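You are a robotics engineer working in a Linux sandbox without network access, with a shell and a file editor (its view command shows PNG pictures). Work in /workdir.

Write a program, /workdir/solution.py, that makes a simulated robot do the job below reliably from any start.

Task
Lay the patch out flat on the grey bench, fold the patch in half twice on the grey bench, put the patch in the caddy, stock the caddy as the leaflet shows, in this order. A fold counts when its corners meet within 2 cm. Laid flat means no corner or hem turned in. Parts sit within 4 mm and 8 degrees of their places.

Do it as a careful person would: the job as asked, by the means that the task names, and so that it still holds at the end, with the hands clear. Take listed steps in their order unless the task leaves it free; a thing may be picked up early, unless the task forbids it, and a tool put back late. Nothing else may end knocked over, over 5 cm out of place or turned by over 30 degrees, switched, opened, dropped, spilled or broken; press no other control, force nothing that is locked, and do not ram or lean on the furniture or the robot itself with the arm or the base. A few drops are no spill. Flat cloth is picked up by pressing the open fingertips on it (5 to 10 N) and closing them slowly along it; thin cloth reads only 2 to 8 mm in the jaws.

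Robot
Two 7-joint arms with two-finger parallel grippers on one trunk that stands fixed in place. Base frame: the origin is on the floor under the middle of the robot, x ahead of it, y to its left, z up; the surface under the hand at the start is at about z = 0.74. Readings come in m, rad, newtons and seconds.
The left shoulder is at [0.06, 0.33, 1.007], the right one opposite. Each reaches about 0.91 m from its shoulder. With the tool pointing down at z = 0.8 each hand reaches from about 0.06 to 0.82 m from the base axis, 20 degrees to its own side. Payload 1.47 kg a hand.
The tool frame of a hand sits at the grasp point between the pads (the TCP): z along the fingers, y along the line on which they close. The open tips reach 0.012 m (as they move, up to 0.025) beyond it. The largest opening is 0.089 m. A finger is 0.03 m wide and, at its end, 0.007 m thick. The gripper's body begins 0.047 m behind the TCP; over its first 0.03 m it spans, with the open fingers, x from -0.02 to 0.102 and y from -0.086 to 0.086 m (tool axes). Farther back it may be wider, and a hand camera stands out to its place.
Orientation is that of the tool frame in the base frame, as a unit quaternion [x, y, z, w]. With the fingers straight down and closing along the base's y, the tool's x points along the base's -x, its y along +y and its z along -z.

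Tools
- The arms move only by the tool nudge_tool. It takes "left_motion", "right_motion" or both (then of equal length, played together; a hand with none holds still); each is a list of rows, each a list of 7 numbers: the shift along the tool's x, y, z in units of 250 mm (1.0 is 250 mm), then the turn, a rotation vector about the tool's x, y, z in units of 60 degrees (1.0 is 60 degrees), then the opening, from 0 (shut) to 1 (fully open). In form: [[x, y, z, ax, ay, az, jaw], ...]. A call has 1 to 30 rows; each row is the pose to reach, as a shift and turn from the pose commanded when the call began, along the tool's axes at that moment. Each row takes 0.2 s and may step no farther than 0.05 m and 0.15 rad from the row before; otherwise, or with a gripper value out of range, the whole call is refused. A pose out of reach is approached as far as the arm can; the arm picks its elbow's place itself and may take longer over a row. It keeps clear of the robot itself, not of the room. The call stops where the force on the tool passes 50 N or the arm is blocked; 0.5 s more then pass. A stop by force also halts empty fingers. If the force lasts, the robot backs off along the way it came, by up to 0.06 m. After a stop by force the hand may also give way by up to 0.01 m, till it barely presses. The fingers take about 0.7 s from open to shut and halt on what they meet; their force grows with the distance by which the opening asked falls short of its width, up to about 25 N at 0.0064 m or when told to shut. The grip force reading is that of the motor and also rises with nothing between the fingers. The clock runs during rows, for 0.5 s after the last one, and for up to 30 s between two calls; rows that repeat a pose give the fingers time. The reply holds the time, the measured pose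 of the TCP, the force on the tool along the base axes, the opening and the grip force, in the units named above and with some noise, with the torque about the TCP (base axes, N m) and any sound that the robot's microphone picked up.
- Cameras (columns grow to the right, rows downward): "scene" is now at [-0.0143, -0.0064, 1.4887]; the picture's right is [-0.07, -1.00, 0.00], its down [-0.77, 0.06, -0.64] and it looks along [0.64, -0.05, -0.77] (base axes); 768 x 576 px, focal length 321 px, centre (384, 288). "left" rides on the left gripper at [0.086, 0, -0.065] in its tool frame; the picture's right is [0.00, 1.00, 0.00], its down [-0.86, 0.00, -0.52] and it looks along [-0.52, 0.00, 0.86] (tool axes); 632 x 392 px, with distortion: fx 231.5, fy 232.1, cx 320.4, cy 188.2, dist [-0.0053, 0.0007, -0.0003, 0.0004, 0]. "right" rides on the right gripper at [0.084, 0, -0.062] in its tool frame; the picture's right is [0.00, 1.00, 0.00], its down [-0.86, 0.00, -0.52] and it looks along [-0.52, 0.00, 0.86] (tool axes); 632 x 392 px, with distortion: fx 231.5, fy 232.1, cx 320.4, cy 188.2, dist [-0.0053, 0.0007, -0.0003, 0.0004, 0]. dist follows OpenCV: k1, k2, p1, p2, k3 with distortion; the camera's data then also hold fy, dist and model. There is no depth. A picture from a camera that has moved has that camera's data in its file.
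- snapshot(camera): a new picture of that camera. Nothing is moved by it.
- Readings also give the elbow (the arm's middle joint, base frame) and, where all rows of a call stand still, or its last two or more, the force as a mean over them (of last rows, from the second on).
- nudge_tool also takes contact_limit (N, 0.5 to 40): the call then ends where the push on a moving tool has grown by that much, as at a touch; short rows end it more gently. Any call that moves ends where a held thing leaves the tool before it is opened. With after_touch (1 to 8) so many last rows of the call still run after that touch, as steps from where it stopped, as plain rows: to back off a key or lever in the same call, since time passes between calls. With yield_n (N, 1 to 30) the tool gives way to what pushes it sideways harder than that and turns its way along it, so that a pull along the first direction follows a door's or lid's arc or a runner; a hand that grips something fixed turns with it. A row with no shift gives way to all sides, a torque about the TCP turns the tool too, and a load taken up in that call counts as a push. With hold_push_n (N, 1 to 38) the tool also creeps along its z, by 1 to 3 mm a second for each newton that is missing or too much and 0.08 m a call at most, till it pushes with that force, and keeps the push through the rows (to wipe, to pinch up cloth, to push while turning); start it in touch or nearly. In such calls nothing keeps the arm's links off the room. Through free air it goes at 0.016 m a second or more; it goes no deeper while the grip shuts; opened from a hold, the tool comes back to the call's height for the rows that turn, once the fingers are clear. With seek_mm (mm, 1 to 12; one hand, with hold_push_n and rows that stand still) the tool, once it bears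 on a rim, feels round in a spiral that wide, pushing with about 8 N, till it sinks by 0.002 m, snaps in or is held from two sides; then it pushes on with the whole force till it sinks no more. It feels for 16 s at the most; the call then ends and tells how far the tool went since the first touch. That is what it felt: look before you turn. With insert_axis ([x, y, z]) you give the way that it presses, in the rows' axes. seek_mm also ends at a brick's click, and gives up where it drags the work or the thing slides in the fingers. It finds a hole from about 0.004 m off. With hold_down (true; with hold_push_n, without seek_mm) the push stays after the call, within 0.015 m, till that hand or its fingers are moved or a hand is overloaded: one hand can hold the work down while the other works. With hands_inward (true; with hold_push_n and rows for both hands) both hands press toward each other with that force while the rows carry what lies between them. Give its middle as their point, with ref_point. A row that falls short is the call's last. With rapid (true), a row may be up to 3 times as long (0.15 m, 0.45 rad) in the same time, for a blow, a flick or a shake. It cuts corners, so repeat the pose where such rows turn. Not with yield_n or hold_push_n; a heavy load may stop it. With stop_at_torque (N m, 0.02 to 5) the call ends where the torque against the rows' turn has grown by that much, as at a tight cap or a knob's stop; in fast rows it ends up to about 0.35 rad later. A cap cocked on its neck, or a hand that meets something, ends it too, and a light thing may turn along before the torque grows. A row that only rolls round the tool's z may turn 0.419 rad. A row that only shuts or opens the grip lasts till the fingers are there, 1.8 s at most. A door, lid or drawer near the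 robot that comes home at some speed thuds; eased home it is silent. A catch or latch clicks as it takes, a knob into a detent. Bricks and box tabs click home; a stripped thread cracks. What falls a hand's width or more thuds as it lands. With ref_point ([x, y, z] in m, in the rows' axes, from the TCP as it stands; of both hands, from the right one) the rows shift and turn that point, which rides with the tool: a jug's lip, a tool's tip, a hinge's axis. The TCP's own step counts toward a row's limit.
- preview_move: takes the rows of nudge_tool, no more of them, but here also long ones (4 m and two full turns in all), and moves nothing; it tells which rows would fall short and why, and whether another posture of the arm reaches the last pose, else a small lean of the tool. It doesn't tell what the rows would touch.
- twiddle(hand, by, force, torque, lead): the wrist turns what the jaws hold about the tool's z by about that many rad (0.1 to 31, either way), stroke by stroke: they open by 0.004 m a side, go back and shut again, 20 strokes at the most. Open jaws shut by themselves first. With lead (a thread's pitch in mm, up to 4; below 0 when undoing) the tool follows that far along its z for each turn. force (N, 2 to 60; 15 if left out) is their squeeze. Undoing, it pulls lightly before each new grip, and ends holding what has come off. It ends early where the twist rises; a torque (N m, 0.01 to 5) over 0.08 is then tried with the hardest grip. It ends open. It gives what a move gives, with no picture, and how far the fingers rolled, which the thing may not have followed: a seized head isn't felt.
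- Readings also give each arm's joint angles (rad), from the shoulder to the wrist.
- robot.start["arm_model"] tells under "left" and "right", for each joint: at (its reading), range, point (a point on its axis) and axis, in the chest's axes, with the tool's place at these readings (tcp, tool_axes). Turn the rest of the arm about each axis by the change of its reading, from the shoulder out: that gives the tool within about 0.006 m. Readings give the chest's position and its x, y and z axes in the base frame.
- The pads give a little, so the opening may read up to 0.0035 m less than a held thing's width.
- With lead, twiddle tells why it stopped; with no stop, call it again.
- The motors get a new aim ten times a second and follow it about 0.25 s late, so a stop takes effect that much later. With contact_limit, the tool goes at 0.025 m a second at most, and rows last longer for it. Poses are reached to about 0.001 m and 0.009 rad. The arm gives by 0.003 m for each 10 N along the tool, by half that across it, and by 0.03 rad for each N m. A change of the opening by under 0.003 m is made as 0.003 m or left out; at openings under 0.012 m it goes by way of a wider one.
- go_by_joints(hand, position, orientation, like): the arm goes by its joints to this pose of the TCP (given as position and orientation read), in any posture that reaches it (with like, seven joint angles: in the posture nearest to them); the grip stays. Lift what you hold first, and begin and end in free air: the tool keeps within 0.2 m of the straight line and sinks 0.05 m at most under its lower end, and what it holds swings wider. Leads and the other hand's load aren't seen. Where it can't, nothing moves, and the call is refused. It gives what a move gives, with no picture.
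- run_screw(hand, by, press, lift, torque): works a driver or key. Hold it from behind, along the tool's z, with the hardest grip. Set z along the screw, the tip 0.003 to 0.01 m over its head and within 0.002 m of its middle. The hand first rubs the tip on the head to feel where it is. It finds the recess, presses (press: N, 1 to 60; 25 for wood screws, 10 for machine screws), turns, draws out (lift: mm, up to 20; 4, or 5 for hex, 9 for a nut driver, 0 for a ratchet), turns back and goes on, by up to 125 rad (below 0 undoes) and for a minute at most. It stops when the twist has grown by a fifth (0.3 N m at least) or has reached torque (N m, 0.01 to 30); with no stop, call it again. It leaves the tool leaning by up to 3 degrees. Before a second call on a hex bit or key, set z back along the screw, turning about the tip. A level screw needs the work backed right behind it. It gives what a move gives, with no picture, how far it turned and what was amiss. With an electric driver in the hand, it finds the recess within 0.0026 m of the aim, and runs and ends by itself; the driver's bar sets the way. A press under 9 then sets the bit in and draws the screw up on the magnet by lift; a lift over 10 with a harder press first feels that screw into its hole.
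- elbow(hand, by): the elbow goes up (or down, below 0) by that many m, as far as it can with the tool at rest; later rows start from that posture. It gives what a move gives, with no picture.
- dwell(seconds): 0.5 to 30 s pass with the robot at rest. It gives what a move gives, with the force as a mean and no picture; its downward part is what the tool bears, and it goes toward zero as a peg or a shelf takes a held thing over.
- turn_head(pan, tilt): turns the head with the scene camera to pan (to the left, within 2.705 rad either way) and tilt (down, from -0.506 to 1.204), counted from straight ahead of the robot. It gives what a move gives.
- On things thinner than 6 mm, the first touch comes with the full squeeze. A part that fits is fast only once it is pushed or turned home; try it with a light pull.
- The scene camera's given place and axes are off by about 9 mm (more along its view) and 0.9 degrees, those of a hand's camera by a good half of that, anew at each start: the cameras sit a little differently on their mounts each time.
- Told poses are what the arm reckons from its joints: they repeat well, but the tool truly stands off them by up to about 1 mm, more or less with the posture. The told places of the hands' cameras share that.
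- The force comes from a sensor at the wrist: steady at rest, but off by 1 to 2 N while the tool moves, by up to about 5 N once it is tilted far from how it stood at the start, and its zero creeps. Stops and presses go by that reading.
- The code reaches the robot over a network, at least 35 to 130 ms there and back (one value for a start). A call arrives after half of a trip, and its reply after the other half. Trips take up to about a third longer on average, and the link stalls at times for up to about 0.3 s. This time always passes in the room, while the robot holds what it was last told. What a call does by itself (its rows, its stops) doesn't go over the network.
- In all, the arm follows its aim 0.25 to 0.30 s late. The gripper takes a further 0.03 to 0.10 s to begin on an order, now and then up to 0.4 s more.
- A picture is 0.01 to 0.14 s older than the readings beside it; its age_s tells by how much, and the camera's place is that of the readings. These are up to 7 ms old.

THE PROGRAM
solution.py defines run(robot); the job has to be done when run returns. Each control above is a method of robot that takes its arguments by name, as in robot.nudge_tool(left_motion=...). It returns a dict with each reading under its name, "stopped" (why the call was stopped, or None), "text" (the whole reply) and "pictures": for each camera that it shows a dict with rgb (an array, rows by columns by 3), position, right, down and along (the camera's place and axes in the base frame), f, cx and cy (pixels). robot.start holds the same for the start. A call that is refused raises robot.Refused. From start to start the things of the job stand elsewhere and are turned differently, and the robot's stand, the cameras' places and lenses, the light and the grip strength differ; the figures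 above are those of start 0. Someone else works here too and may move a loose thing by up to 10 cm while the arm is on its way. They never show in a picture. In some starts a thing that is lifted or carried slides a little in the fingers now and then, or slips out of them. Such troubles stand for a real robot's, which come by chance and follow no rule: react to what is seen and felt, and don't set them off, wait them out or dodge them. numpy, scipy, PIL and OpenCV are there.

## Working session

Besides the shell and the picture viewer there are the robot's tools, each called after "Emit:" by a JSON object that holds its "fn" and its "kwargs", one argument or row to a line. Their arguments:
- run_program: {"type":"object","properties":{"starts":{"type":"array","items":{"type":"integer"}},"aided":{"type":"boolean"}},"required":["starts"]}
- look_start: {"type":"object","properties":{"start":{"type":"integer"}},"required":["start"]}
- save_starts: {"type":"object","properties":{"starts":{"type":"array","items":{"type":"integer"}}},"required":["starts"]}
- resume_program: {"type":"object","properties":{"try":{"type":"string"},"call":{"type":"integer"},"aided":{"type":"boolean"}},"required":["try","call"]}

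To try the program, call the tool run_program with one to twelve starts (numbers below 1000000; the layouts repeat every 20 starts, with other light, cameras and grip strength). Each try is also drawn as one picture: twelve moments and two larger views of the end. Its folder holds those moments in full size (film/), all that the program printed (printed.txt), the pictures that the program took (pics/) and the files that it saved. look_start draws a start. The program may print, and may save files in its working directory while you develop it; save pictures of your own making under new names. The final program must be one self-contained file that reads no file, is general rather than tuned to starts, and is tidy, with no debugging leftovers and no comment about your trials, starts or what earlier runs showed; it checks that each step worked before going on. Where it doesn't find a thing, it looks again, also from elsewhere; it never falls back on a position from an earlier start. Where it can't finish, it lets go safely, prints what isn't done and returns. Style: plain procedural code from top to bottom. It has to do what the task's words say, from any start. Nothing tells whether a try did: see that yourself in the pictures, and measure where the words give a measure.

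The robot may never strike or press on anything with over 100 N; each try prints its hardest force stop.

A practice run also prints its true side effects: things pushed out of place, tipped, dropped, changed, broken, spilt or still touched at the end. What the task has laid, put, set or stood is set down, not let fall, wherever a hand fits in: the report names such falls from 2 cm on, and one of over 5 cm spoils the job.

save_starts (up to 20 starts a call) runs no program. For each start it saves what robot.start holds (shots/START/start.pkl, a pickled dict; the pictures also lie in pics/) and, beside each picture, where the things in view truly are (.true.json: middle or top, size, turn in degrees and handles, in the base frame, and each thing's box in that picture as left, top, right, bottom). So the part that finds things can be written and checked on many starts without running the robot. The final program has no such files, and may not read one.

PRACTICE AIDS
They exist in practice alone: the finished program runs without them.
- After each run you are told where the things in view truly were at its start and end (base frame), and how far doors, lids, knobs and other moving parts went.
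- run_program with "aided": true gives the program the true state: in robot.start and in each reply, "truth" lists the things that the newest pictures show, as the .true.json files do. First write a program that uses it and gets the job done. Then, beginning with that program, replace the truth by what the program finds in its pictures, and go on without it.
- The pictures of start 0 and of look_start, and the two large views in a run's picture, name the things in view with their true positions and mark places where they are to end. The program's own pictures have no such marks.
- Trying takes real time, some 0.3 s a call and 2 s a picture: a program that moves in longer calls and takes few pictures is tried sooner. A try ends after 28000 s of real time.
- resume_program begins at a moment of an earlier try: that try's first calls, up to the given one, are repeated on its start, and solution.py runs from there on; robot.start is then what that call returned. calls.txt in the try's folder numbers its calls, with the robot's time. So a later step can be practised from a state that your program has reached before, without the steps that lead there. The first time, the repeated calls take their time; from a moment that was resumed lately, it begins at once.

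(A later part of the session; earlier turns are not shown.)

```bash
cd /workdir/dev; cat cloth.py survey.py
```

```text
SIDE = 0.32
PITCH = 0.001


def greenness(rgb):
    """Colour of each pixel against the bench's grey: log of green over red and of green over blue."""
    logs = np.log(cv2.GaussianBlur(rgb, (0, 0), 0.7).astype(np.float32) + 4)
    a, b = logs[..., 1] - logs[..., 0], logs[..., 1] - logs[..., 2]
    grey = (np.abs(a) < 0.3) & (np.abs(b) < 0.3) & (rgb[..., 1] > 65)
    return a - np.median(a[grey]), b - np.median(b[grey])


def cloth_pixels(rgb):
    a, b = greenness(rgb)
    green = ndimage.binary_opening((a > 0.03) & (a + b > 0.26) & (b > 0.1) & (rgb[..., 1] > 18), iterations=1)
    labels, count = ndimage.label(green)
    if not count:
        return green
    blob = labels == 1 + np.argmax(np.bincount(labels.ravel())[1:])
    return ndimage.binary_fill_holes(blob | ndimage.binary_closing(blob, iterations=3))


def hidden_pixels(cam):
    """The rim of a hand camera's picture and the part that the open fingers cover."""
    hidden = np.ones(cam["rgb"].shape[:2], np.uint8)
    clear = [(3, 3), (628, 3), (628, 330), (520, 330), (440, 222), (385, 222), (385, 335), (255, 335), (255, 222),
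             (200, 222), (120, 330), (3, 330)]
    return cv2.fillPoly(hidden, [np.array(clear)], 0).astype(bool)


def outline_of(cam, z):
    """The patch's outline on the level z, anticlockwise, and whether the picture shows all of it."""
    pixels = cloth_pixels(cam["rgb"])
    if pixels.sum() < 400:
        return None, False
    origin = on_level(cam, np.argwhere(pixels).mean(0)[::-1], z)[0] - 0.4
    plan = plan_view(cam, origin, (800, 800), PITCH, z, cv2.GaussianBlur(pixels.astype(np.float32), (0, 0), 0.7)) > 0.5
    contours = cv2.findContours(plan.astype(np.uint8), cv2.RETR_EXTERNAL, cv2.CHAIN_APPROX_NONE)[0]
    if not contours:
        return None, False
    outline = origin + PITCH * max(contours, key=cv2.contourArea)[:, 0, ::-1]
    if cv2.contourArea(outline.astype(np.float32), True) < 0:
        outline = outline[::-1]
    return outline, not (pixels & hidden_pixels(cam)).any()


def area_of(outline):
    return cv2.contourArea(outline.astype(np.float32))


def middle_of(outline):
    m = cv2.moments((outline * 1000).astype(np.float32))
    return np.array([m["m10"], m["m01"]]) / m["m00"] / 1000


def inside(outline, xy):
    """How far a point lies inside the outline (below 0: outside)."""
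    return cv2.pointPolygonTest(outline.astype(np.float32), (float(xy[0]), float(xy[1])), True)


def box_of(outline):
    """Corners (anticlockwise) of the smallest rectangle round the outline."""
    box = cv2.boxPoints(cv2.minAreaRect((outline * 1000).astype(np.float32))).astype(float) / 1000
    return box if cv2.contourArea(box.astype(np.float32), True) > 0 else box[::-1]


def sides_of(polygon):
    return np.linalg.norm(np.roll(polygon, -1, 0) - polygon, axis=1)


def corners_of(outline):
    """The four points of the outline that reach farthest into the corners of its box."""
    box = box_of(outline)
    ways = [unit(bearing(box[k] - box[k - 1])) + unit(bearing(box[k] - box[(k + 1) % 4])) for k in range(4)]
    return np.array([outline[outline @ way > (outline @ way).max() - 0.001].mean(0) for way in ways])


def hem_corners(outline):
    """Where straight lines through the four sides of the outline meet (anticlockwise)."""
    box, lines = box_of(outline), []
    for a, b in zip(box, np.roll(box, -1, 0)):
        along = (outline - a) @ (b - a) / np.sum((b - a) ** 2)
        side = outline[(np.abs(along - 0.5) < 0.36) & ((outline - a) @ unit(bearing(b - a) + 90) < 0.05)]
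        if len(side) < 10:
            return box
        dx, dy, x, y = cv2.fitLine((1000 * side).astype(np.float32), cv2.DIST_HUBER, 0, 0.01, 0.001).ravel()
        lines.append([-dy, dx, (dx * y - dy * x) / 1000])
    lines = np.array(lines, float)
    return np.array([np.linalg.solve(lines[[k - 1, k], :2], lines[[k - 1, k], 2]) for k in range(4)])


def middle_line(outline, towards):
    """The two ends of the line that halves the outline and runs most nearly that way."""
    corners = hem_corners(outline)
    middles = (corners + np.roll(corners, 1, 0)) / 2
    k = np.argmax([unit(bearing(middles[n - 2] - middles[n])) @ unit(towards) for n in range(4)])
    centre, line = middles.mean(0), bearing(middles[k - 2] - middles[k])
    along = (outline[np.abs((outline - centre) @ unit(line + 90)) < 0.025] - centre) @ unit(line)
    return centre + np.median(along[along < 0]) * unit(line), centre + np.median(along[along > 0]) * unit(line)


def see_patch(robot, near, height=0.5):
    """Looks down on the patch with the left hand, again from elsewhere till all of it is in view."""
    near = np.array(near, float)
    for attempt in range(4):
        xy = [max(near[0] - 0.21 * height, 0.24), near[1]]
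        cam = look(robot, "left", pose(xy, state["bench_z"] + height - 0.093, 0, JAW_MAX, (22, 0)))
        outline, whole = outline_of(cam, state["bench_z"] + 0.003)
        if whole:
            keep('see', cam)  #D
            tidy_posture(robot, "left")
            return outline
        if outline is not None:
            near = (outline.min(0) + outline.max(0)) / 2 - [0.02, 0]
        height = min(height + 0.05, 0.58)
    return outline


PLAN_ORIGIN, PLAN_SHAPE, PLAN_PITCH = np.array([0.1, -0.85]), (480, 800), 0.002
CADDY_SIZE, TRAY_SIZE, TRAY_MIDDLE = (0.2994, 0.266), (0.22, 0.25), (-0.032, 0.0)
RACK_TOP, RACK_LINE = 0.024, 0.1136
REST = {"left": pose([0.35, 0.55], 1.06, 0, JAW_MAX), "right": pose([0.33, -0.42], 1.05, 20, JAW_MAX)}

# In the leaflet's order. rim, cap: radius and depth of the round top; mark: the height of the telling colour; least:
# the share of the views that must show it; seat: the place along the rack, from the caddy's middle; socket: the width of a round hole there.
PARTS = {
    "eyelet tin": dict(width=0.033, height=0.041, rim=0.0168, cap=0.002, mark=0.012, least=0.08, seat=0.1096, socket=0.0355),
    "needle case": dict(width=0.022, height=0.062, rim=0.0105, cap=0.02, mark=0.061, least=0.55, seat=0.0725, socket=0.0215),
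    "twine spool": dict(width=0.027, height=0.056, rim=0.0136, cap=0.003, mark=0.02, least=0.1, seat=0.0381, socket=0.0295),
    "beeswax block": dict(width=0.028, height=0.042, rim=None, cap=0.0, mark=0.041, least=0.25, seat=0.0041, socket=None),
    "pole splint": dict(width=0.016, height=0.066, rim=0.0055, cap=0.0, mark=0.066, least=0.4, seat=-0.0254, socket=0.0177),
    "seam sealer bottle": dict(width=0.024, height=0.07, rim=0.0071, cap=0.013, mark=0.069, least=0.2, seat=-0.0565, socket=0.0257),
    "patch tape roll": dict(width=0.044, height=0.03, rim=0.0125, cap=0.0, mark=0.029, least=0.15, seat=-0.1026, socket=None),
}


def tones(rgb):
    """Each pixel against the bench's grey: the logs of green over red, of green over blue and of the brightness."""
    logs = np.log(cv2.GaussianBlur(rgb, (0, 0), 0.7).astype(np.float32) + 4)
    a, b = logs[..., 1] - logs[..., 0], logs[..., 1] - logs[..., 2]
    grey = (np.abs(a) < 0.3) & (np.abs(b) < 0.3) & (rgb[..., 1] > 65)
    return [tone - np.median(tone[grey]) for tone in (a, b, logs[..., 1])]


def coloured(cam, name):
    """The pixels that have the telling colour of a thing."""
    if "tones" not in cam:
        cam["tones"] = tones(cam["rgb"])
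    a, b, light = cam["tones"]
    return {
        "bench": lambda: (np.abs(a) < 0.045) & (np.abs(b) < 0.07) & (light > -0.5) & (light < 0.25),
        "metal": lambda: (np.abs(a) < 0.12) & (np.abs(b) < 0.18),
        "bright": lambda: (np.abs(a) < 0.1) & (np.abs(b) < 0.15) & (cv2.morphologyEx(light, cv2.MORPH_TOPHAT, np.ones((27, 27))) > 0.2),
        "patch": lambda: (a > 0.03) & (a < 0.25) & (a + b > 0.26),
        "caddy": lambda: (a < -0.12) & (a > -0.4) & (b > 0.2) & (b < 0.65),
        "eyelet tin": lambda: (a > 0.15) & (b < -0.25),
        "needle case": lambda: (a < -0.25) & (a + b < 0.04) & (b > 0.12) & (b < 0.48) & (a > -0.6),
        "twine spool": lambda: (a < -0.7) & (b < 0.4),
        "beeswax block": lambda: (a > -0.36) & (b > 0.68),
        "pole splint": lambda: (np.abs(a) < 0.2) & (a + b < 0.25) & (cv2.morphologyEx(light, cv2.MORPH_BLACKHAT, np.ones((17, 17))) > 0.45),
        "seam sealer bottle": lambda: (a > 0.3) & (b > 0.15),
        "patch tape roll": lambda: (a < -0.42) & (b > 0.44) & (a + b > 0),
    }[name]()


def votes(cams, names, height):
    """For each cell of the plan on a level, how many views show one of these colours there, and how many see the cell."""
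    count = np.zeros((*PLAN_SHAPE, 2), np.float32)
    for cam in cams:
        seen = ~hidden_pixels(cam)
        layers = np.dstack([seen & np.any([coloured(cam, name) for name in names], 0), seen]).astype(np.float32)
        count += plan_view(cam, PLAN_ORIGIN, PLAN_SHAPE, PLAN_PITCH, state["bench_z"] + height, layers)
    return count[..., 0], count[..., 1]


def share(cams, names, height):
    shown, seen = votes(cams, names, height)
    return shown / np.maximum(seen, min(len(cams), 3))


def largest_blob(cells):
    labels, count = ndimage.label(cells)
    return labels == 1 + np.argmax(np.bincount(labels.ravel(), minlength=2)[1:])


def circle(radius, height, depth=0.0, centre=(0.0, 0.0), count=36):
    """Points of an edge: place, normal, height, and how much lower the outline runs where that side faces the camera."""
    return np.array([[*(centre + radius * unit(way)), *unit(way), height, depth] for way in np.arange(count) * 360 / count])


def rectangle(size, height, depth=0.0, centre=(0.0, 0.0), count=9):
    return np.array([[*(centre + np.array(size) / 2 * (unit(way) + t * unit(way + 90))), *unit(way), height, depth]
                     for way in (0, 90, 180, 270) for t in np.linspace(-0.85, 0.85, count)])


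def contrast(cams, edges, level, places):
    """How clearly the views show the edges of a thing that stands on a level, for each of the places (x, y, turn)."""
    spin, total, count = np.exp(1j * np.radians(places[:, 2:])), 0.0, 0.0
    points, normals = edges[:, :2] @ [1, 1j] * spin + places[:, :2] @ [[1], [1j]], edges[:, 2:4] @ [1, 1j] * spin
    for cam in cams:
        if "smooth" not in cam:
            smooth = cv2.GaussianBlur(cam["rgb"].astype(np.float32), (0, 0), 0.6)
            cam["smooth"] = np.dstack([smooth / np.median(smooth), ~hidden_pixels(cam)]).astype(np.float32)
        facing = ((cam["position"][:2] @ [1, 1j] - points) / normals).real > 0
        z = state["bench_z"] + level + edges[:, 4] - facing * edges[:, 5]
        pixel = np.hypot(np.abs(points - cam["position"][:2] @ [1, 1j]), cam["position"][2] - z) / cam["f"]
        sides = []
        for side in (points - pixel * normals, points + pixel * normals):
            uv = project(cam, np.dstack([side.real, side.imag, z])).astype(np.float32)
            sides.append(cv2.remap(cam["smooth"], uv[..., 0], uv[..., 1], cv2.INTER_CUBIC))
        seen, step = sides[0][..., 3] * sides[1][..., 3] > 0.9, np.linalg.norm((sides[0] - sides[1])[..., :3], axis=2)
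        total, count = total + np.sum(seen * step / (step + 0.3), 1), count + np.sum(seen, 1)
    return total / np.maximum(count, 0.6 * len(edges))


def fit_edges(cams, edges, level, guess, reach, swing=0.0):
    """The place near a guess at which the edges show best, and how well they do."""
    best, steps = np.array(guess, float), max(4, int(reach / 0.0012))
    for _ in range(4):
        shifts = np.linspace(-reach, reach, 2 * steps + 1)
        places = best + np.stack(np.meshgrid(shifts, shifts, np.unique(np.linspace(-swing, swing, 9))), -1).reshape(-1, 3)
        scores = contrast(cams, edges, level, places)
        best, reach, swing, steps = places[np.argmax(scores)], 1.2 * reach / steps, 0.3 * swing, 3
    return best, scores.max()


def top_edges(name):
    part = PARTS[name]
    return circle(part["rim"], part["height"], part["cap"]) if part["rim"] else rectangle((0.0275, 0.0195), part["height"])


def mean_round(cams, images, xy, height, reach):
    """The mean of one image for each view, round a point."""
    return np.mean([plan_view(cam, xy - reach, (9, 9), reach / 4, state["bench_z"] + height, image.astype(np.float32))
                    for cam, image in zip(cams, images)])


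def standing_on(cams, name, free, level):
    """The places on a level where a part may stand, each with how well its colour and its edges show."""
    part, found = PARTS[name], []
    shown = ndimage.gaussian_filter(share(cams, [name], level + part["mark"]), 0.25 * part["width"] / PLAN_PITCH) * free
    peaks = np.argwhere((shown == ndimage.maximum_filter(shown, 15)) & (shown > part["least"]))
    for cell in sorted(peaks, key=lambda cell: -shown[tuple(cell)])[:12]:
        guess, reach = [*(PLAN_ORIGIN + PLAN_PITCH * cell), 0], 0.45 * part["width"] + 0.2 * (part["height"] - part["mark"])
        place, clear = fit_edges(cams, top_edges(name), level, guess, reach, 0 if part["rim"] else 80)
        found.append(dict(place=place, level=level, lying=False, across=part["width"], edges=top_edges(name), shown=shown[tuple(cell)], clear=clear))
    return found


def top_sign(cam, name):
    """An image of what a part has more of at its top than at its foot."""
    telling = coloured(cam, name)
    return {"eyelet tin": ~telling, "seam sealer bottle": telling}.get(name, telling * (cam["tones"][2] + 3))


def lying_on(cams, name, free, level):
    """The same for a part that lies on its side. Its turn is the bearing from its foot to its top."""
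    part, found = PARTS[name], []
    grid, signs = PLAN_PITCH * np.moveaxis(np.indices((41, 41)) - 20, 0, -1), [top_sign(cam, name) for cam in cams]
    for across, top in [(part["width"], part["width"] / 2)] if part["rim"] else [(0.028, 0.02), (0.02, 0.028)]:
        colours = {"pole splint": ["bright"], "seam sealer bottle": ["bright", name]}.get(name, [name])
        shown = share(cams, colours, level + top + 0.004)
        bars = [(np.abs(grid @ unit(turn)) < part["height"] / 2) & (np.abs(grid @ unit(turn + 90)) < across / 2) for turn in range(0, 180, 15)]
        shown = np.array([cv2.filter2D(shown, -1, bar / bar.sum()) * free for bar in bars])
        for _ in range(3):
            if shown.max() < 0.2:
                break
            k, row, column = np.unravel_index(np.argmax(shown), shown.shape)
            edges = rectangle((part["height"], across), top)
            place, clear = fit_edges(cams, edges, level, [*(PLAN_ORIGIN + PLAN_PITCH * np.array([row, column])), 15 * k], 0.008, 15)
            ends = [mean_round(cams, signs, place[:2] + way * 0.4 * part["height"] * unit(place[2]), level + 1.4 * top, 0.006) for way in (1, -1)]
            place[2] += 180 * (ends[0] < ends[1])
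            found.append(dict(place=place, level=level, lying=True, across=across, edges=edges, shown=shown.max(), clear=clear))
            shown[:, max(row - 12, 0):row + 13, max(column - 12, 0):column + 13] = 0
    return found


def footprint(name, found):
    """Points along the middle of a part, on the plan."""
    if not found["lying"]:
        return [found["place"][:2]]
    return found["place"][:2] + np.outer([-0.5, 0, 0.5], (PARTS[name]["height"] - found["across"] / 2) * unit(found["place"][2]))


def likeliest(found, least):
    return max((f for f in found if f["clear"] > least), key=lambda f: min(f["shown"], 0.5) * f["clear"] ** 3, default=None)


def find_parts(cams, names):
    """Finds the loose parts: first those that stand plainly on the bench, then those that fell over or into the caddy."""
    cells, parts = plan_places(), {}
    along, across = ((cells - state["caddy"][:2]) @ unit(state["caddy"][2] + way) for way in (0, 90))
    bench = (np.abs(along) > 0.152) | (np.abs(across) > 0.135)
    tray, rack = ~bench & (along < 0.075), ~bench & (along > 0.075)
    ahead, aside = np.moveaxis(cells - [state["front"], state["left"]], -1, 0)
    free = (ahead > 0) & (ahead < 0.5) & (aside < 0) & (aside > -1.24) & (np.linalg.norm(cells - SHOULDER["right"], axis=2) < 0.74)
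    for place in [seat_of(name) for name in set(PARTS) - set(names)] + state["mistaken"]:
        free &= np.linalg.norm(cells - place, axis=2) > 0.024
    for fallen in (False, True):
        for name in sorted(set(names) - set(parts), key=lambda name: (name == "pole splint", name == "needle case", name)):
            if fallen:
                best = likeliest([found for search in (standing_on, lying_on) for level, where in
                                  ((0, bench), (0.006, ~bench), (0.016, tray), (RACK_TOP, rack))
                                  for found in search(cams, name, free & where, level)], 0.4)
            else:
                best = likeliest(standing_on(cams, name, free & bench, 0), 0.55)
            if best:
                parts[name] = best
                for point in footprint(name, best):
                    free &= np.linalg.norm(cells - point, axis=2) > best["across"] / 2 + 0.007
    return parts


def plan_places():
    return PLAN_ORIGIN + PLAN_PITCH * np.moveaxis(np.indices(PLAN_SHAPE), 0, -1)


def find_bench(cams):
    """Notes the bench's front and left edge, and the ground that the leaflet covers."""
    cells = plan_places()
    x, y = np.moveaxis(cells, -1, 0)
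    bench = largest_blob(ndimage.binary_opening(share(cams, ["bench", "patch"], 0) > 0.6, iterations=4))
    guess = np.median(x[np.argmax(bench[:, bench.any(0)], 0), 0])
    edge = np.array([[0, along, 1, 0, 0, 0] for along in np.linspace(0.0, 0.4, 60)])
    state["front"], state["left"] = fit_edges(cams, edge, 0, [guess, 0, 0], 0.006)[0][0] + 0.0045, y[bench].max()
    blocked = (np.abs(x - state["front"] - 0.48) < 0.11) & (np.abs(state["left"] - y - 0.7) < 0.4)
    blocked = ndimage.binary_opening(blocked & (votes(cams, ["bench", "patch"], 0)[0] < 0.5), iterations=6)
    state["leaflet"] = cells[::5, ::5][blocked[::5, ::5]]


def seat_edges(name):
    part, centre = PARTS[name], (RACK_LINE, PARTS[name]["seat"])
    if name == "patch tape roll":
        return circle(0.011, 0.044, 0.0, centre, 24)
    return circle(part["socket"] / 2, RACK_TOP, 0, centre, 24) if part["rim"] else rectangle((0.03, 0.022), RACK_TOP, 0, centre, 6)


def caddy_edges(empty):
    """The caddy's outline, its tray's and the seats of the parts that are not in it yet."""
    walls = [rectangle(CADDY_SIZE, RACK_TOP, RACK_TOP, count=15), rectangle(TRAY_SIZE, RACK_TOP, 0, TRAY_MIDDLE, 12)]
    return np.vstack(walls + [seat_edges(name) for name in empty])


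def find_caddy(cams, names):
    wood = ndimage.binary_closing(share(cams, ["caddy"], RACK_TOP) > 0.7, iterations=3)
    wood = ndimage.binary_opening(ndimage.binary_fill_holes(wood), iterations=8)
    box = box_of(plan_places()[largest_blob(wood)])
    return fit_edges(cams, caddy_edges(names), 0, [*box.mean(0), wrap(bearing(box[1] - box[0]), 90)], 0.01, 2)


def tour(robot, hand):
    """Pictures of the bench from several sides."""
    stops = {"left": [((0.32, 0.28), 1.1, -20, 30), ((0.5, 0.3), 1.04, -80, 30), ((0.45, 0.1), 1.05, -150, 15),
                      ((0.32, -0.05), 1.0, -30, 35), ((0.4, 0.0), 1.07, 60, 10), ((0.45, 0.12), 0.98, 0, 40)],
             "right": [((0.08, -0.9), 1.08, 0, 25), ((0.16, -0.87), 1.02, 80, 25), ((0.2, -0.82), 1.04, 150, 15),
                       ((0.12, -0.68), 1.0, 20, 15), ((0.14, -0.67), 1.04, -70, 20), ((0.06, -0.72), 0.96, 0, 40)]}[hand]
    origin = np.array([state["front"], state["left"]]) if hand == "right" else np.zeros(2)
    return [look(robot, hand, pose(origin + xy, z, heading, JAW_MAX, lean * unit(heading))) for xy, z, heading, lean in stops]


def look_round(robot, calibrate=False):
    """Pictures of the whole bench from both hands. The first time, they also calibrate the hands' cameras."""
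    cams = []
    settle_posture(robot, "right", REST["right"])
    settle_posture(robot, "left", pose([0.35, 0.25], 1.08, 0, JAW_MAX))
    for hand in ("left", "right"):
        views = tour(robot, hand)
        for cam in views: keep('cal' + hand[0].upper() if calibrate else 'lost', cam); watch()  #D
        if calibrate:
            state["mount"][hand] = mount_error(views)
            views = [remounted(cam, state["mount"][hand]) for cam in views]
        cams += views
        if calibrate:
            find_bench(cams)
        settle_posture(robot, hand, REST[hand])
    return cams


def survey(robot, names, calibrate=False):
    """Notes where the caddy and these loose parts stand. Gives the pictures."""
    cams = look_round(robot, calibrate)
    state["caddy"] = find_caddy(cams, names)[0]
    state["parts"] = find_parts(cams, names)
    log('SURVEY', state['front'], state['caddy'].round(4), *[(k[:6], v['place'].round(3).tolist(), v['level'], v['lying']) for k, v in state['parts'].items()])  #D
    return cams


def note_free_bench():
    """Notes the parts as obstacles, and from where on to the left the bench is free."""
    state["obstacles"] = [(found["place"][:2], PARTS[name]["width"] / 2, PARTS[name]["height"]) for name, found in state["parts"].items()]
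    ends = [place[1] + (0.07 if top > 0.06 else 0.055) for place, _, top in state["obstacles"]]
    limit = max(ends + [state["leaflet"][:, 1].max(initial=0) + 0.05, 0.0])
    state["limit"] = max(limit, min(limit + 0.02, 0.08))
```

```bash
cd /workdir/dev; cat hands.py
```

```text
def width(hand):
    return state["reading"][hand + "_gripper_width"]


def holds(hand):
    return width(hand) > 0.0008


def tips_of(hand):
    p = measured(hand)
    return p[:3] + tips_beyond_tcp(p[6]) * rotation(p).apply([0, 0, 1.0])


def span_now():
    return np.linalg.norm((tips_of("left") - tips_of("right"))[:2])


def middle_now():
    return (tips_of("left") + tips_of("right"))[:2] / 2


def line_now():
    return 90 + wrap(bearing(tips_of("left") - tips_of("right")) - 90)


def slide_fingers(robot, hand, start, end, shift=(0.0, 0.0), force=7):
    """Moves the fingers slowly from one opening to another while they press on the cloth."""
    p, count = measured(hand), max(2, int(abs(end - start) / 0.006))
    rows = [changed(p, jaw=jaw, xy=p[:2] + np.multiply(shift, k / count), heading=p[3] + 0.3 * (k % 2))
            for k, jaw in enumerate(np.linspace(start, end, count + 1))][1:]
    move(robot, {hand: rows + rows[-1:] * 3}, hold_push_n=force)


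def hover(robot, grasps, low=False, lean=0):
    """Brings the open fingers to just above the cloth. A grasp: place, heading, opening, shift while shutting."""
    for heights, step in (((0.04, 0.04) if low else (0.17, 0.08), 0.045), ((0.028, 0.008), 0.025)):
        if not move(robot, {hand: [tips_at(hand, xy, height, heading, jaw, lean * unit(heading), height < 0.1) for height in heights]
                            for hand, (xy, heading, jaw, _) in grasps.items()}, step=step):
            return False
    return True


def gather(robot, hand, jaw, shift=(0.0, 0.0), force=7):
    """Presses the open fingertips on the cloth and closes them along it."""
    move(robot, {hand: [measured(hand)] * 3}, hold_push_n=force - 1)
    slide_fingers(robot, hand, jaw, 0.0, shift, force)


def lift_off(robot, hands):
    move(robot, {hand: [changed(measured(hand), z=measured(hand)[2] + 0.025)] for hand in hands})
    return all(holds(hand) for hand in hands)


def pinch(robot, grasps, widenings=(0.0, 0.016)):
    """Pinches the cloth up with each hand. A hand that comes up empty takes more of it."""
    hands = list(grasps)
    for wider in widenings:
        takes = {hand: (grasps[hand][0] + grasps[hand][3] * wider / grasps[hand][2], grasps[hand][1], grasps[hand][2] + wider,
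                        grasps[hand][3] * (1 + wider / grasps[hand][2])) for hand in hands}
        if not hover(robot, takes, low=wider > 0):
            return False
        for hand, (_, _, jaw, shift) in takes.items():
            gather(robot, hand, jaw, shift)
        if lift_off(robot, hands):
            return all(holds(hand) for hand in grasps)
        hands = [hand for hand in hands if not holds(hand)]
    return False


def let_go(robot, hands, jaw=0.045):
    move(robot, {hand: [changed(measured(hand), jaw=jaw)] for hand in hands})
    move(robot, {hand: [tips_at(hand, tips_of(hand)[:2], max(0.17, tips_of(hand)[2] - state["bench_z"]), measured(hand)[3], jaw)]
                 for hand in hands})


def park(robot, hand):
    y, heading = (state["limit"] - 0.27, 45) if hand == "right" else (state["limit"] + 0.5, 0)
    move(robot, {hand: [pose([state["front"] + 0.1, y], 1.06, heading, 0.06)]})
    tidy_posture(robot, hand)


def carry(robot, stations, step=0.045, lean=(0.0, 0.0), **options):
    """Takes both hands along, as they stand to each other. A station: the middle between them, the height,
    the bearing from the right hand to the left and the span."""
    line, paths, fine = line_now(), {}, []
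    here = np.array([*middle_now(), (tips_of("left") + tips_of("right"))[2] / 2 - state["bench_z"], line, span_now()])
    for xy, height, turn, span in stations:
        there = np.array([*xy, height, turn, span])
        fine += list(np.linspace(here, there, 2 + int(abs(turn - here[3]) / 25))[1:])
        here = there
    for hand, side in (("left", 0.5), ("right", -0.5)):
        heading = measured(hand)[3] - line
        paths[hand] = [tips_at(hand, [x, y] + side * span * unit(turn), height, heading + turn, 0, lean) for x, y, height, turn, span in fine]
    return move(robot, paths, step=step, **options) and holds("left") and holds("right")


def stretch(robot, height, most):
    """Draws the hands apart till the cloth between them is taut, and gives the span that leaves it just slack."""
    carry(robot, [(middle_now(), height, line_now(), span_now() + most)], step=0.01, contact_limit=2)
    log('STRETCH', span_now())  #D
    return span_now() - 0.006


def vertices_of(outline):
    hull = cv2.convexHull(outline.astype(np.float32))
    points = cv2.approxPolyDP(hull, 0.009, True)[:, 0].astype(float)
    return points if cv2.contourArea(points.astype(np.float32), True) > 0 else points[::-1]


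def corner_angle(outline, vertex, reach=0.06):
    """The angle that the outline makes at a vertex, between points so far from it."""
    k = np.argmin(np.linalg.norm(outline - vertex, axis=1))
    arms = []
    for ring in (np.roll(outline, -k, 0), np.roll(outline, -k - 1, 0)[::-1]):
        far = np.linalg.norm(ring - vertex, axis=1)
        arms.append(ring[np.argmax(far > reach)] - ring[np.argmax(far > 0.2 * reach)])
    return abs(wrap(bearing(arms[0]) - bearing(arms[1])))


def apex_of(outline):
    """The square corner of a patch that lies folded to a triangle, else None."""
    size, points = cv2.minEnclosingTriangle((1000 * outline[:, None]).astype(np.float32))
    points = points[:, 0].astype(float) / 1000
    if area_of(outline) > 0.85 * size / 1e6 and 0.4 < area_of(outline) / SIDE ** 2 < 0.54:
        return outline[np.argmin(np.linalg.norm(outline - points[np.argmax(sides_of(points)) - 1], axis=1))]
    return None


def hang_and_trail(robot, outline, turn, jaw):
    """Lifts the patch by an outstanding corner and trails it down on the bench. A triangle is lifted by a small pinch
    well inside its square corner, which takes the upper layer alone."""
    middle, points, apex, state["held_x"] = middle_of(outline), vertices_of(outline), apex_of(outline), 0.0
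    merits = [np.linalg.norm(point - middle) + 0.2 * (point - middle) @ unit(turn) - max(corner_angle(outline, point, 0.04) - 92, 0) / 400
              for point in points]
    tip = points[np.argmax(merits)] if apex is None else apex
    inward = unit(bearing(outline[np.abs(np.linalg.norm(outline - tip, axis=1) - 0.05) < 0.004].mean(0) - tip))
    jaw, depth = (jaw + 0.008, 0.012) if apex is None else (jaw + 0.002, 0.032)
    log('APEX', apex)  #D
    xy = tip + (jaw / 2 + depth) * inward
    heading = azimuth("left", xy) + wrap(bearing(inward) + 90 - azimuth("left", xy), 180)
    held = pinch(robot, {"left": (xy, heading, jaw, inward * jaw / 2)})
    if held:
        tail, way = np.array([state["front"] + 0.33, state["limit"] + 0.07]), unit(132)
        over = np.maximum(middle, [state["front"] + 0.1, state["limit"] + 0.08])
        held = (move(robot, {"left": [tips_at("left", over, 0.25, heading, 0), tips_at("left", over, 0.47, heading, 0),
                                      tips_at("left", tail, 0.47, heading, 0)]}) and
                move(robot, {"left": [tips_at("left", tail + way * ahead, height, heading, 0) for ahead, height
                                      in ((-0.01, 0.43), (0.04, 0.36), (0.25, 0.16), (0.43, 0.01))]}, step=0.035))
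    let_go(robot, ["left"], jaw)
    return held


def grasp_near(outline, vertex, along, inward, jaw):
    """Where to pinch along an edge, as near to its end as both fingers find cloth under them."""
    depths = np.arange(-0.012, 0.06, 0.002)
    for gap in np.arange(0.009, 0.06, 0.003):
        under = [depths[[inside(outline, vertex + a * along + d * inward) > 0 for d in depths]]
                 for a in (gap - 0.002, gap + jaw + 0.002)]
        if min(len(run) for run in under) >= 6:
            depth = max(run[0] for run in under) + 0.011
            if min(run[-1] for run in under) >= depth - 0.004:
                return vertex + (gap + jaw / 2) * along + depth * inward
    return None


def clear_of_parts(xy):
    return min(np.linalg.norm(xy - place) for place, _, _ in state["obstacles"]) > 0.06


def turned(v, degrees):
    return np.linalg.norm(v) * unit(bearing(v) + degrees)


def edge_grasps(outline, right, left, inward, jaw):
    """How the hands take the two ends of an edge, and what that costs in lean and twist; None if they can't."""
    line = 90 + wrap(bearing(left - right) - 90)
    left_xy = grasp_near(outline, left, -unit(line), inward, jaw)
    if not -20 < line < 195 or left_xy is None:
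        return None
    for swing in np.sign(azimuth("right", right) - line + 90) * np.array([0, 15, 30, 45]):
        heading = line - 90 + swing
        right_xy = grasp_near(outline, right, unit(line + swing), turned(inward, swing), jaw)
        if right_xy is None or np.linalg.norm(left_xy - right_xy) < 0.19 or not clear_of_parts(right_xy):
            continue
        p = tips_at("right", right_xy, 0.05, heading, jaw, level=True)
        if np.hypot(*p[4:6]) <= 36 and wrist_span("right", p) < 0.635:
            grasps = {"right": (right_xy, heading, jaw, unit(line + swing) * jaw / 2), "left": (left_xy, line - 90, jaw, -unit(line) * jaw / 2)}
            return grasps, np.hypot(*p[4:6]) / 15 + abs(swing) / 20 + abs(line - 90) / 120
    return None


def best_edge(outline, jaw):
    """The edge of the outline that is most like a whole hem, among those that the two hands can take."""
    points, best = vertices_of(outline), None
    for k, skip in np.ndindex(len(points), 3):
        a, b = points[k], points[(k + skip + 1) % len(points)]
        length, along, inward = np.linalg.norm(b - a), unit(bearing(b - a)), unit(bearing(b - a) + 90)
        depths = (outline - a) @ inward
        if not 0.24 < length < 0.48 or depths.min() < -0.035:
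            continue
        tenth = np.floor(10 * (outline - a) @ along / length)
        wavy = np.std([0, 0] + [depths[tenth == n].min() for n in range(10)])
        angles = np.array([corner_angle(outline, a), corner_angle(outline, b)])
        unlike = min(abs(length - SIDE) / 0.015, 3 + abs(length - SIDE) / 0.04) + np.abs(angles - 90).sum() / 20 + wavy / 0.002
        just_held = max(abs(a[0] - state["held_x"]), abs(b[0] - state["held_x"])) < 0.1
        for right, left, away in ((a, b, True), (b, a, depths.max() < 0.21)):
            found = edge_grasps(outline, right, left, inward, jaw)
            if found is None:
                continue
            cost = unlike + found[1] + 8 * just_held + (0 if away else 10 if area_of(outline) > 0.8 * SIDE ** 2 else 0.5)
            log('  edge', np.round(right, 3), np.round(left, 3), 'len %.3f' % length, angles.round(), 'wavy %.4f' % wavy, away, 'cost %.1f' % cost, 'unlike %.1f' % unlike)  #D
            if best is None or cost < best["cost"]:
                best = dict(cost=cost, inward=inward, hem=depths.max() > 0.21, away=away, jaw=jaw, grasps=found[0])
    return best


def smooth_out(robot, hand, jaw, outward):
    """Sets a pinch down and opens it along the bench, so that the outer finger draws the pleat out."""
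    p = measured(hand)
    across = unit(p[3] + 90)
    move(robot, {hand: [p] * 3}, hold_push_n=4)
    slide_fingers(robot, hand, 0.0, jaw, across * np.sign(across @ outward) * jaw / 2, 5)


def set_down(robot):
    """Lowers what a hand still holds onto the free part of the bench and lets go."""
    for hand, other in (("left", "right"), ("right", "left")):
        if holds(hand) and state["pose"][hand][6] == 0 and tips_of(hand)[2] > state["bench_z"] + 0.06:
            let_go(robot, [other])
            park(robot, other)
            heading, xy = measured(hand)[3], work_middle() - [0, 0.05 if hand == "right" else 0]
            move(robot, {hand: [tips_at(hand, tips_of(hand)[:2], 0.45, heading, 0), tips_at(hand, xy, 0.45, heading, 0),
                                tips_at(hand, xy + [-0.08, 0.05], 0.03, heading, 0)]})
            let_go(robot, [hand])


def lay_by_edge(robot, edge):
    """Lifts the patch by the two ends of an edge and draws it down on the bench with the same face up. Drawn away
    from the robot, it runs over the bench's front edge, which combs out the hem that trails."""
    front, held = state["front"], pinch(robot, edge["grasps"])
    if edge["away"]:
        track = [(-0.03, 0.4), (-0.03, 0.23), (0.1, 0.17), (0.22, 0.05), (0.3, 0.025), (0.345, 0.006)]
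    else:
        track = [(0.42, 0.38), (0.42, 0.35), (0.38, 0.31), (0.23, 0.155), (0.09, 0.035), (0.05, 0.006)]
    y = state["limit"] + (0.05 if edge["hem"] else 0.09)
    if held:
        span = span_now()
        over = np.maximum(middle_now() + 0.08 * edge["inward"], [front + 0.05, y + 0.02 + span / 2 * np.sin(np.radians(line_now()))])
        held = carry(robot, [(over, 0.2, line_now(), span), (over, 0.38, line_now(), span),
                             ([front + track[0][0], y + span / 2 + 0.02], track[0][1], 90, span)])
    if held:
        span, state["held_x"] = stretch(robot, track[0][1], 0.11), front + track[-1][0]
        held = carry(robot, [([front + ahead, y + span / 2], height, 90, span) for ahead, height in track[1:]], step=0.035)
    if held and edge["hem"]:
        for hand, outward in (("right", unit(-90)), ("left", unit(90))):
            smooth_out(robot, hand, edge["jaw"] + 0.01, outward)
    set_down(robot)
    let_go(robot, ["left", "right"], edge["jaw"] + 0.01)
    park(robot, "right")
    return held


def corner_gaps(outline):
    """For each corner of the outline's box, the way from it to the nearest point of the outline."""
    return np.array([outline[np.argmin(np.linalg.norm(outline - corner, axis=1))] - corner for corner in box_of(outline)])


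def lies_flat(outline, slack, share=0.965):
    corners, box = corners_of(outline), box_of(outline)
    log('FLAT?', 'area %.4f' % area_of(outline), np.round(sides_of(corners), 3), np.round(np.linalg.norm(corner_gaps(outline), axis=1), 3), np.round(1000*np.array(truth()['own_corners'])[:,2]-740), truth()['lies_open'], np.round(sides_of(np.array(truth()['own_corners'])), 3))  #D
    return area_of(outline) > share * SIDE ** 2 and np.linalg.norm(corner_gaps(outline), axis=1).max() < slack


def wipe_corners(robot, outline):
    """At each corner one finger holds the patch down while the other wipes outward, which lays down what stands up."""
    box = box_of(outline)
    for k, gap in enumerate(corner_gaps(outline)):
        inward = unit(bearing(gap + 0.03 * unit(bearing(box[k - 2] - box[k]))))
        stroke = np.clip(2 * np.linalg.norm(gap) + 0.028, 0.05, 0.078)
        xy = box[k] + (stroke + 0.014) * inward
        heading = azimuth("left", xy) + wrap(bearing(inward) + 90 - azimuth("left", xy), 180)
        if hover(robot, {"left": (xy, heading, 0.0, None)}):
            move(robot, {"left": [measured("left")] * 3}, hold_push_n=5)
            slide_fingers(robot, "left", 0.0, stroke, -inward * stroke / 2, 5)
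        let_go(robot, ["left"], stroke)


def work_middle():
    return np.array([state["front"] + 0.2, state["limit"] + 0.18])


def lay_flat(robot, outline):
    """Shakes out and lays down the patch, each time by the best hem in sight, till it lies flat."""
    best, stale, jaw = 0.0, 2, 0.036
    for attempt in range(30):
        if outline is not None and lies_flat(outline, 0.045, 0.92):
            log('WIPE')  #D
            wipe_corners(robot, outline)
            outline = see_patch(robot, work_middle())
        if outline is None or lies_flat(outline, np.clip(0.008 + 0.001 * attempt, 0.013, 0.018)):
            return outline
        area = area_of(outline)
        edge = best_edge(outline, jaw) if stale < (6 if area > 0.8 * SIDE ** 2 else 2) else None
        log('ACTION', attempt, 'edge' if edge else 'hang', edge and edge['hem'], jaw)  #D
        held = lay_by_edge(robot, edge) if edge else hang_and_trail(robot, outline, 20 + 130 * attempt, jaw)
        jaw = 0.036 if held else min(jaw + 0.01, 0.066)
        outline = see_patch(robot, work_middle())
        if not held:
            stale += 0.7
        elif outline is not None:
            stale = 0 if not edge or area_of(outline) > 1.06 * best else stale + 1
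            best = area_of(outline) if not edge else max(best, area_of(outline))
    return outline if outline is not None and lies_flat(outline, 0.02) else None
```

```bash
cd /workdir/dev; cat folds.py
```

```text
INWARD = {"left": -1, "right": 1}
OVERHANG = 0.026


def drop_crease(robot, hands, jaw):
    """Lets go of a crease and tips it forward as the fingers leave."""
    move(robot, {hand: [changed(measured(hand), jaw=jaw)] for hand in hands})
    move(robot, {hand: [changed(measured(hand), z=measured(hand)[2] + 0.03, xy=measured(hand)[:2] + [0.03, 0]),
                        changed(measured(hand), z=measured(hand)[2] + 0.07, xy=measured(hand)[:2] + [0.04, 0])] for hand in hands})
    let_go(robot, hands, jaw)


def first_fold(robot, outline):
    """Pinches the patch at both ends of its middle line, lifts it till it hangs double, lowers it before the bench
    and draws it on over the front edge, which keeps both halves taut."""
    right, left = middle_line(outline, 90)
    line, front = bearing(left - right), state["front"]
    log('FOLD1', right.round(4), left.round(4), truth()['own_corners'])  #D
    inward, jaw = 0.012 * unit(line), 0.042
    grasps = {"right": (right + inward + [0.001, 0], line, jaw, np.zeros(2)), "left": (left - inward + [0.001, 0], line, jaw, np.zeros(2))}
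    held = pinch(robot, grasps, (0.0,))
    log('GATHER', width('right'), width('left'))  #D
    if held:
        span = span_now()
        y = state["limit"] + 0.04 + span / 2
        held = carry(robot, [(middle_now(), 0.2, line_now(), span), ([front + 0.05, y], 0.2, 90, span)])
    if held:
        span = stretch(robot, 0.2, 0.04)
        gaps(robot, 'hang')  #D
        held = (carry(robot, [([front - 0.035, y], 0.2, 90, span), ([front - 0.035, y], 0.04, 90, span), ([front + 0.02, y], 0.02, 90, span)], lean=(-20, 0), step=0.035)
                and carry(robot, [([front + 0.2, y], 0.011, 90, span)], step=0.03))
        gaps(robot, 'drawn')  #D
    set_down(robot)
    drop_crease(robot, grasps, 0.03)
    park(robot, "right")
    return see_patch(robot, [front + 0.14, state["limit"] + 0.2])


def slide_patch(robot, xy, heading, stations):
    """Presses the left hand's open fingertips on the patch and slides it over the bench. A station: place and heading."""
    jaw, lean = 0.08, -14 if stations[-1][0][0] < 0.34 else 0
    if hover(robot, {"left": (xy, heading, jaw, None)}, lean=lean):
        move(robot, {"left": [measured("left")] * 8}, hold_push_n=3)
        p = measured("left")
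        move(robot, {"left": [changed(p, xy=p[:2] + place - xy, heading=turn, lean=turned(p[4:6], turn - heading)) for place, turn in stations]},
             step=0.015, turn=0.1, hold_push_n=3)
    let_go(robot, ["left"], jaw)


def scoop_pose(hand, tip, height, lean, jaw):
    """A hand's pose, pointing down and toward the other hand, with the lower finger's tip at this place and height."""
    side = INWARD[hand]
    p = pose(tip, state["bench_z"] + height, 0, jaw, (0, side * lean))
    _, y, z = rotation(p).as_matrix().T
    p[:3] -= side * y * jaw / 2 + tips_beyond_tcp(jaw) * z
    return p


def sweep(robot, tips, stations, **options):
    """Takes scooping hands through stations: ahead of and inward from their tips' places, height, lean and opening."""
    return move(robot, {hand: [scoop_pose(hand, tip + [ahead, INWARD[hand] * inward], height, lean, jaw)
                               for ahead, inward, height, lean, jaw in stations] for hand, tip in tips.items()}, **options)


def scoop(robot, corners):
    """Takes corners that stand out over the bench's front edge by their faces: a finger dips beside each, goes under it
    and raises it, then the other shuts on it. Gives the places of the fingertips."""
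    tips = {hand: np.array([state["front"] - 0.023, y + INWARD[hand] * 0.021]) for hand, y in corners.items()}
    sweep(robot, tips, [(0, -0.08, 0.15, 45, 0.066), (0, -0.06, 0.02, 45, 0.066)])
    sweep(robot, tips, [(0, -0.026, -0.033, 45, 0.066), (0, -0.003, -0.033, 45, 0.066)], step=0.015, contact_limit=6)
    sweep(robot, tips, [(0, 0, 0.004, 45, 0.045), (0.008, 0, 0.006, 45, 0.045)], step=0.008)
    tips = {hand: tip + [0.008, 0] for hand, tip in tips.items()}
    sweep(robot, tips, [(0, 0, 0.006, 45, jaw) for jaw in (0.036, 0.027, 0.018, 0.009, 0, 0, 0)])
    for hand in tips: log('GATHER scoop', hand, width(hand), state['reading'][hand + '_grip_force'])  #D
    return tips


def near_corners(outline):
    """The outline's right and left corner on the robot's side."""
    return np.array([outline[outline @ way < (outline @ way).min() + 0.001].mean(0) for way in (unit(45), unit(-45))])


def ordered_corners(outline):
    """The near right, far right, far left and near left corner."""
    corners = hem_corners(outline)
    return np.roll(corners, -np.argmin(corners @ unit(45)), 0)


def slide_to_edge(robot, outline):
    """Slides the patch square to the bench till its near end stands out over the front edge, clear of the parts.
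    Gives the near corners, reckoned from the far ones since the end droops."""
    lengths, y = sides_of(ordered_corners(outline))[[0, 2], None], max(0.22, state["limit"] + 0.12)
    for attempt in range(4):
        corners = ordered_corners(outline)
        turn = bearing(corners[1] + corners[2] - corners[0] - corners[3])
        near = corners[1:3] - lengths * unit(turn)
        middle = (near + corners[1:3]).mean(0) / 2
        squared = middle + np.array([turned(corner - middle, -turn) for corner in near])
        shift = np.array([state["front"] - OVERHANG - squared[:, 0].mean(), y - squared[0, 1]])
        log('GAPS slide', shift.round(4), round(turn, 1), near.round(4).tolist(), truth()['own_corners'], state["front"] - OVERHANG, y)  #D
        if abs(shift[0]) < 0.004 and abs(shift[1]) < 0.015 and abs(turn) < 3:
            return near
        slide_patch(robot, middle, turn, [(middle + shift, 0)])
        outline = see_patch(robot, middle + shift)
        if outline is None:
            break
    return None


def turn_strip(robot, outline):
    """Turns the strip on the bench till its open hems face the right hand."""
    near, far = middle_line(outline, 0)
    place = np.array([state["front"] + 0.19, max(0.3, state["limit"] + 0.2)])
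    slide_patch(robot, (near + far) / 2, bearing(far - near), [(place, 0), (place, 90)])
    return see_patch(robot, place)


def scene_corners(robot):
    cam = snapshot(robot, "scene")
    keep('scene', cam)  #D
    return near_corners(outline_of(cam, state["bench_z"] + 0.003)[0])


def withdraw(robot, tips, height, lean):
    """Opens scooping hands and draws the lower fingers out from under the corners."""
    sweep(robot, tips, [(0, inward, height + rise, lean - upright, 0.02) for inward, rise, upright in
                        ((0.003, 0, 0), (-0.015, 0.003, 3), (-0.035, 0.022, 10), (-0.04, 0.16, 15))], step=0.02)


def second_fold(robot, outline):
    """Lifts the strip by one end, draws it on over the front edge and lays the held end back on the free one."""
    state["reading"] = robot.turn_head(pan=0.7, tilt=1.1)
    scene_error = scene_corners(robot) - ordered_corners(outline)[[0, 3]]
    log('FOLD2 scene error', scene_error.round(4).tolist())  #D
    held = slide_to_edge(robot, outline)
    tips = scoop(robot, {"right": held[0, 1], "left": held[1, 1]})
    sweep(robot, tips, [(ahead, 0.004, height, lean, 0) for ahead, height, lean in
                        ((0.03, 0.06, 50), (0.12, 0.2, 65), (0.16, 0.35, 65), (-0.03, 0.35, 65), (-0.03, 0.23, 65))])
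    gaps(robot, 'hang')  #D
    sweep(robot, tips, [(ahead, 0.004, height, 60, 0) for ahead, height in ((0.1, 0.19), (0.2, 0.13), (0.25, 0.12))], step=0.03)
    for stations in (((0.14, 0.135, 60), (0.07, 0.09, 55)), ((0.02, 0.035, 50), (0, 0.012, 45))):
        way = scene_corners(robot) - scene_error - held
        log('GAPS true', truth()['own_corners'], 'free', (way + held).round(4).tolist(), way.round(4).tolist())  #D
        aims = {hand: tips[hand] + [way[k, 0] - 0.006, way[:, 1].mean()] for k, hand in enumerate(("right", "left"))}
        sweep(robot, aims, [(ahead, 0.003, height, lean, 0) for ahead, height, lean in stations], step=0.02)
    withdraw(robot, aims, 0.012, 45)
    park(robot, "right")
    return see_patch(robot, (aims["left"] + aims["right"]) / 2 + [0.07, 0])


def trailing(xy, height, hang, lean):
    """The right hand's pose with the packet's corner: as it lies (hang 0) or with its diagonal upright (hang 1)."""
    p = pose(xy, state["bench_z"] + height, -45 * hang, 0, hang * np.array([-25, 25]) + (1 - hang) * np.array([0, lean]))
    p[:3] -= tips_beyond_tcp(0) * rotation(p).apply([0, 0, 1.0])
    return p


def put_in_caddy(robot, outline, tray):
    """Lifts the packet by its four open corners and trails it down in the tray along its diagonal."""
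    held = slide_to_edge(robot, outline)
    park(robot, "left")
    gaps(robot, 'slid')  #D
    start, end = scoop(robot, {"right": held[0, 1]})["right"], tray + [-0.066, -0.06]
    move(robot, {"right": [trailing(start + 0.02, 0.08, 0.5, 45), trailing(start + [0.05, 0.02], 0.2, 1, 45),
                           trailing([start[0] + 0.03, state["limit"] + 0.06], 0.32, 1, 45), trailing(end + 0.135, 0.32, 1, 45)]})
    tidy_posture(robot, "right")
    gaps(robot, 'carried')  #D
    move(robot, {"right": [trailing(end + ahead, height, hang, 28) for ahead, height, hang in
                           ((0.135, 0.22, 1), (0.113, 0.176, 1), (0.064, 0.106, 0.7), (0.014, 0.041, 0.2), (0, 0.02, 0))]}, step=0.03)
    withdraw(robot, {"right": end}, 0.02, 28)
    return True
```

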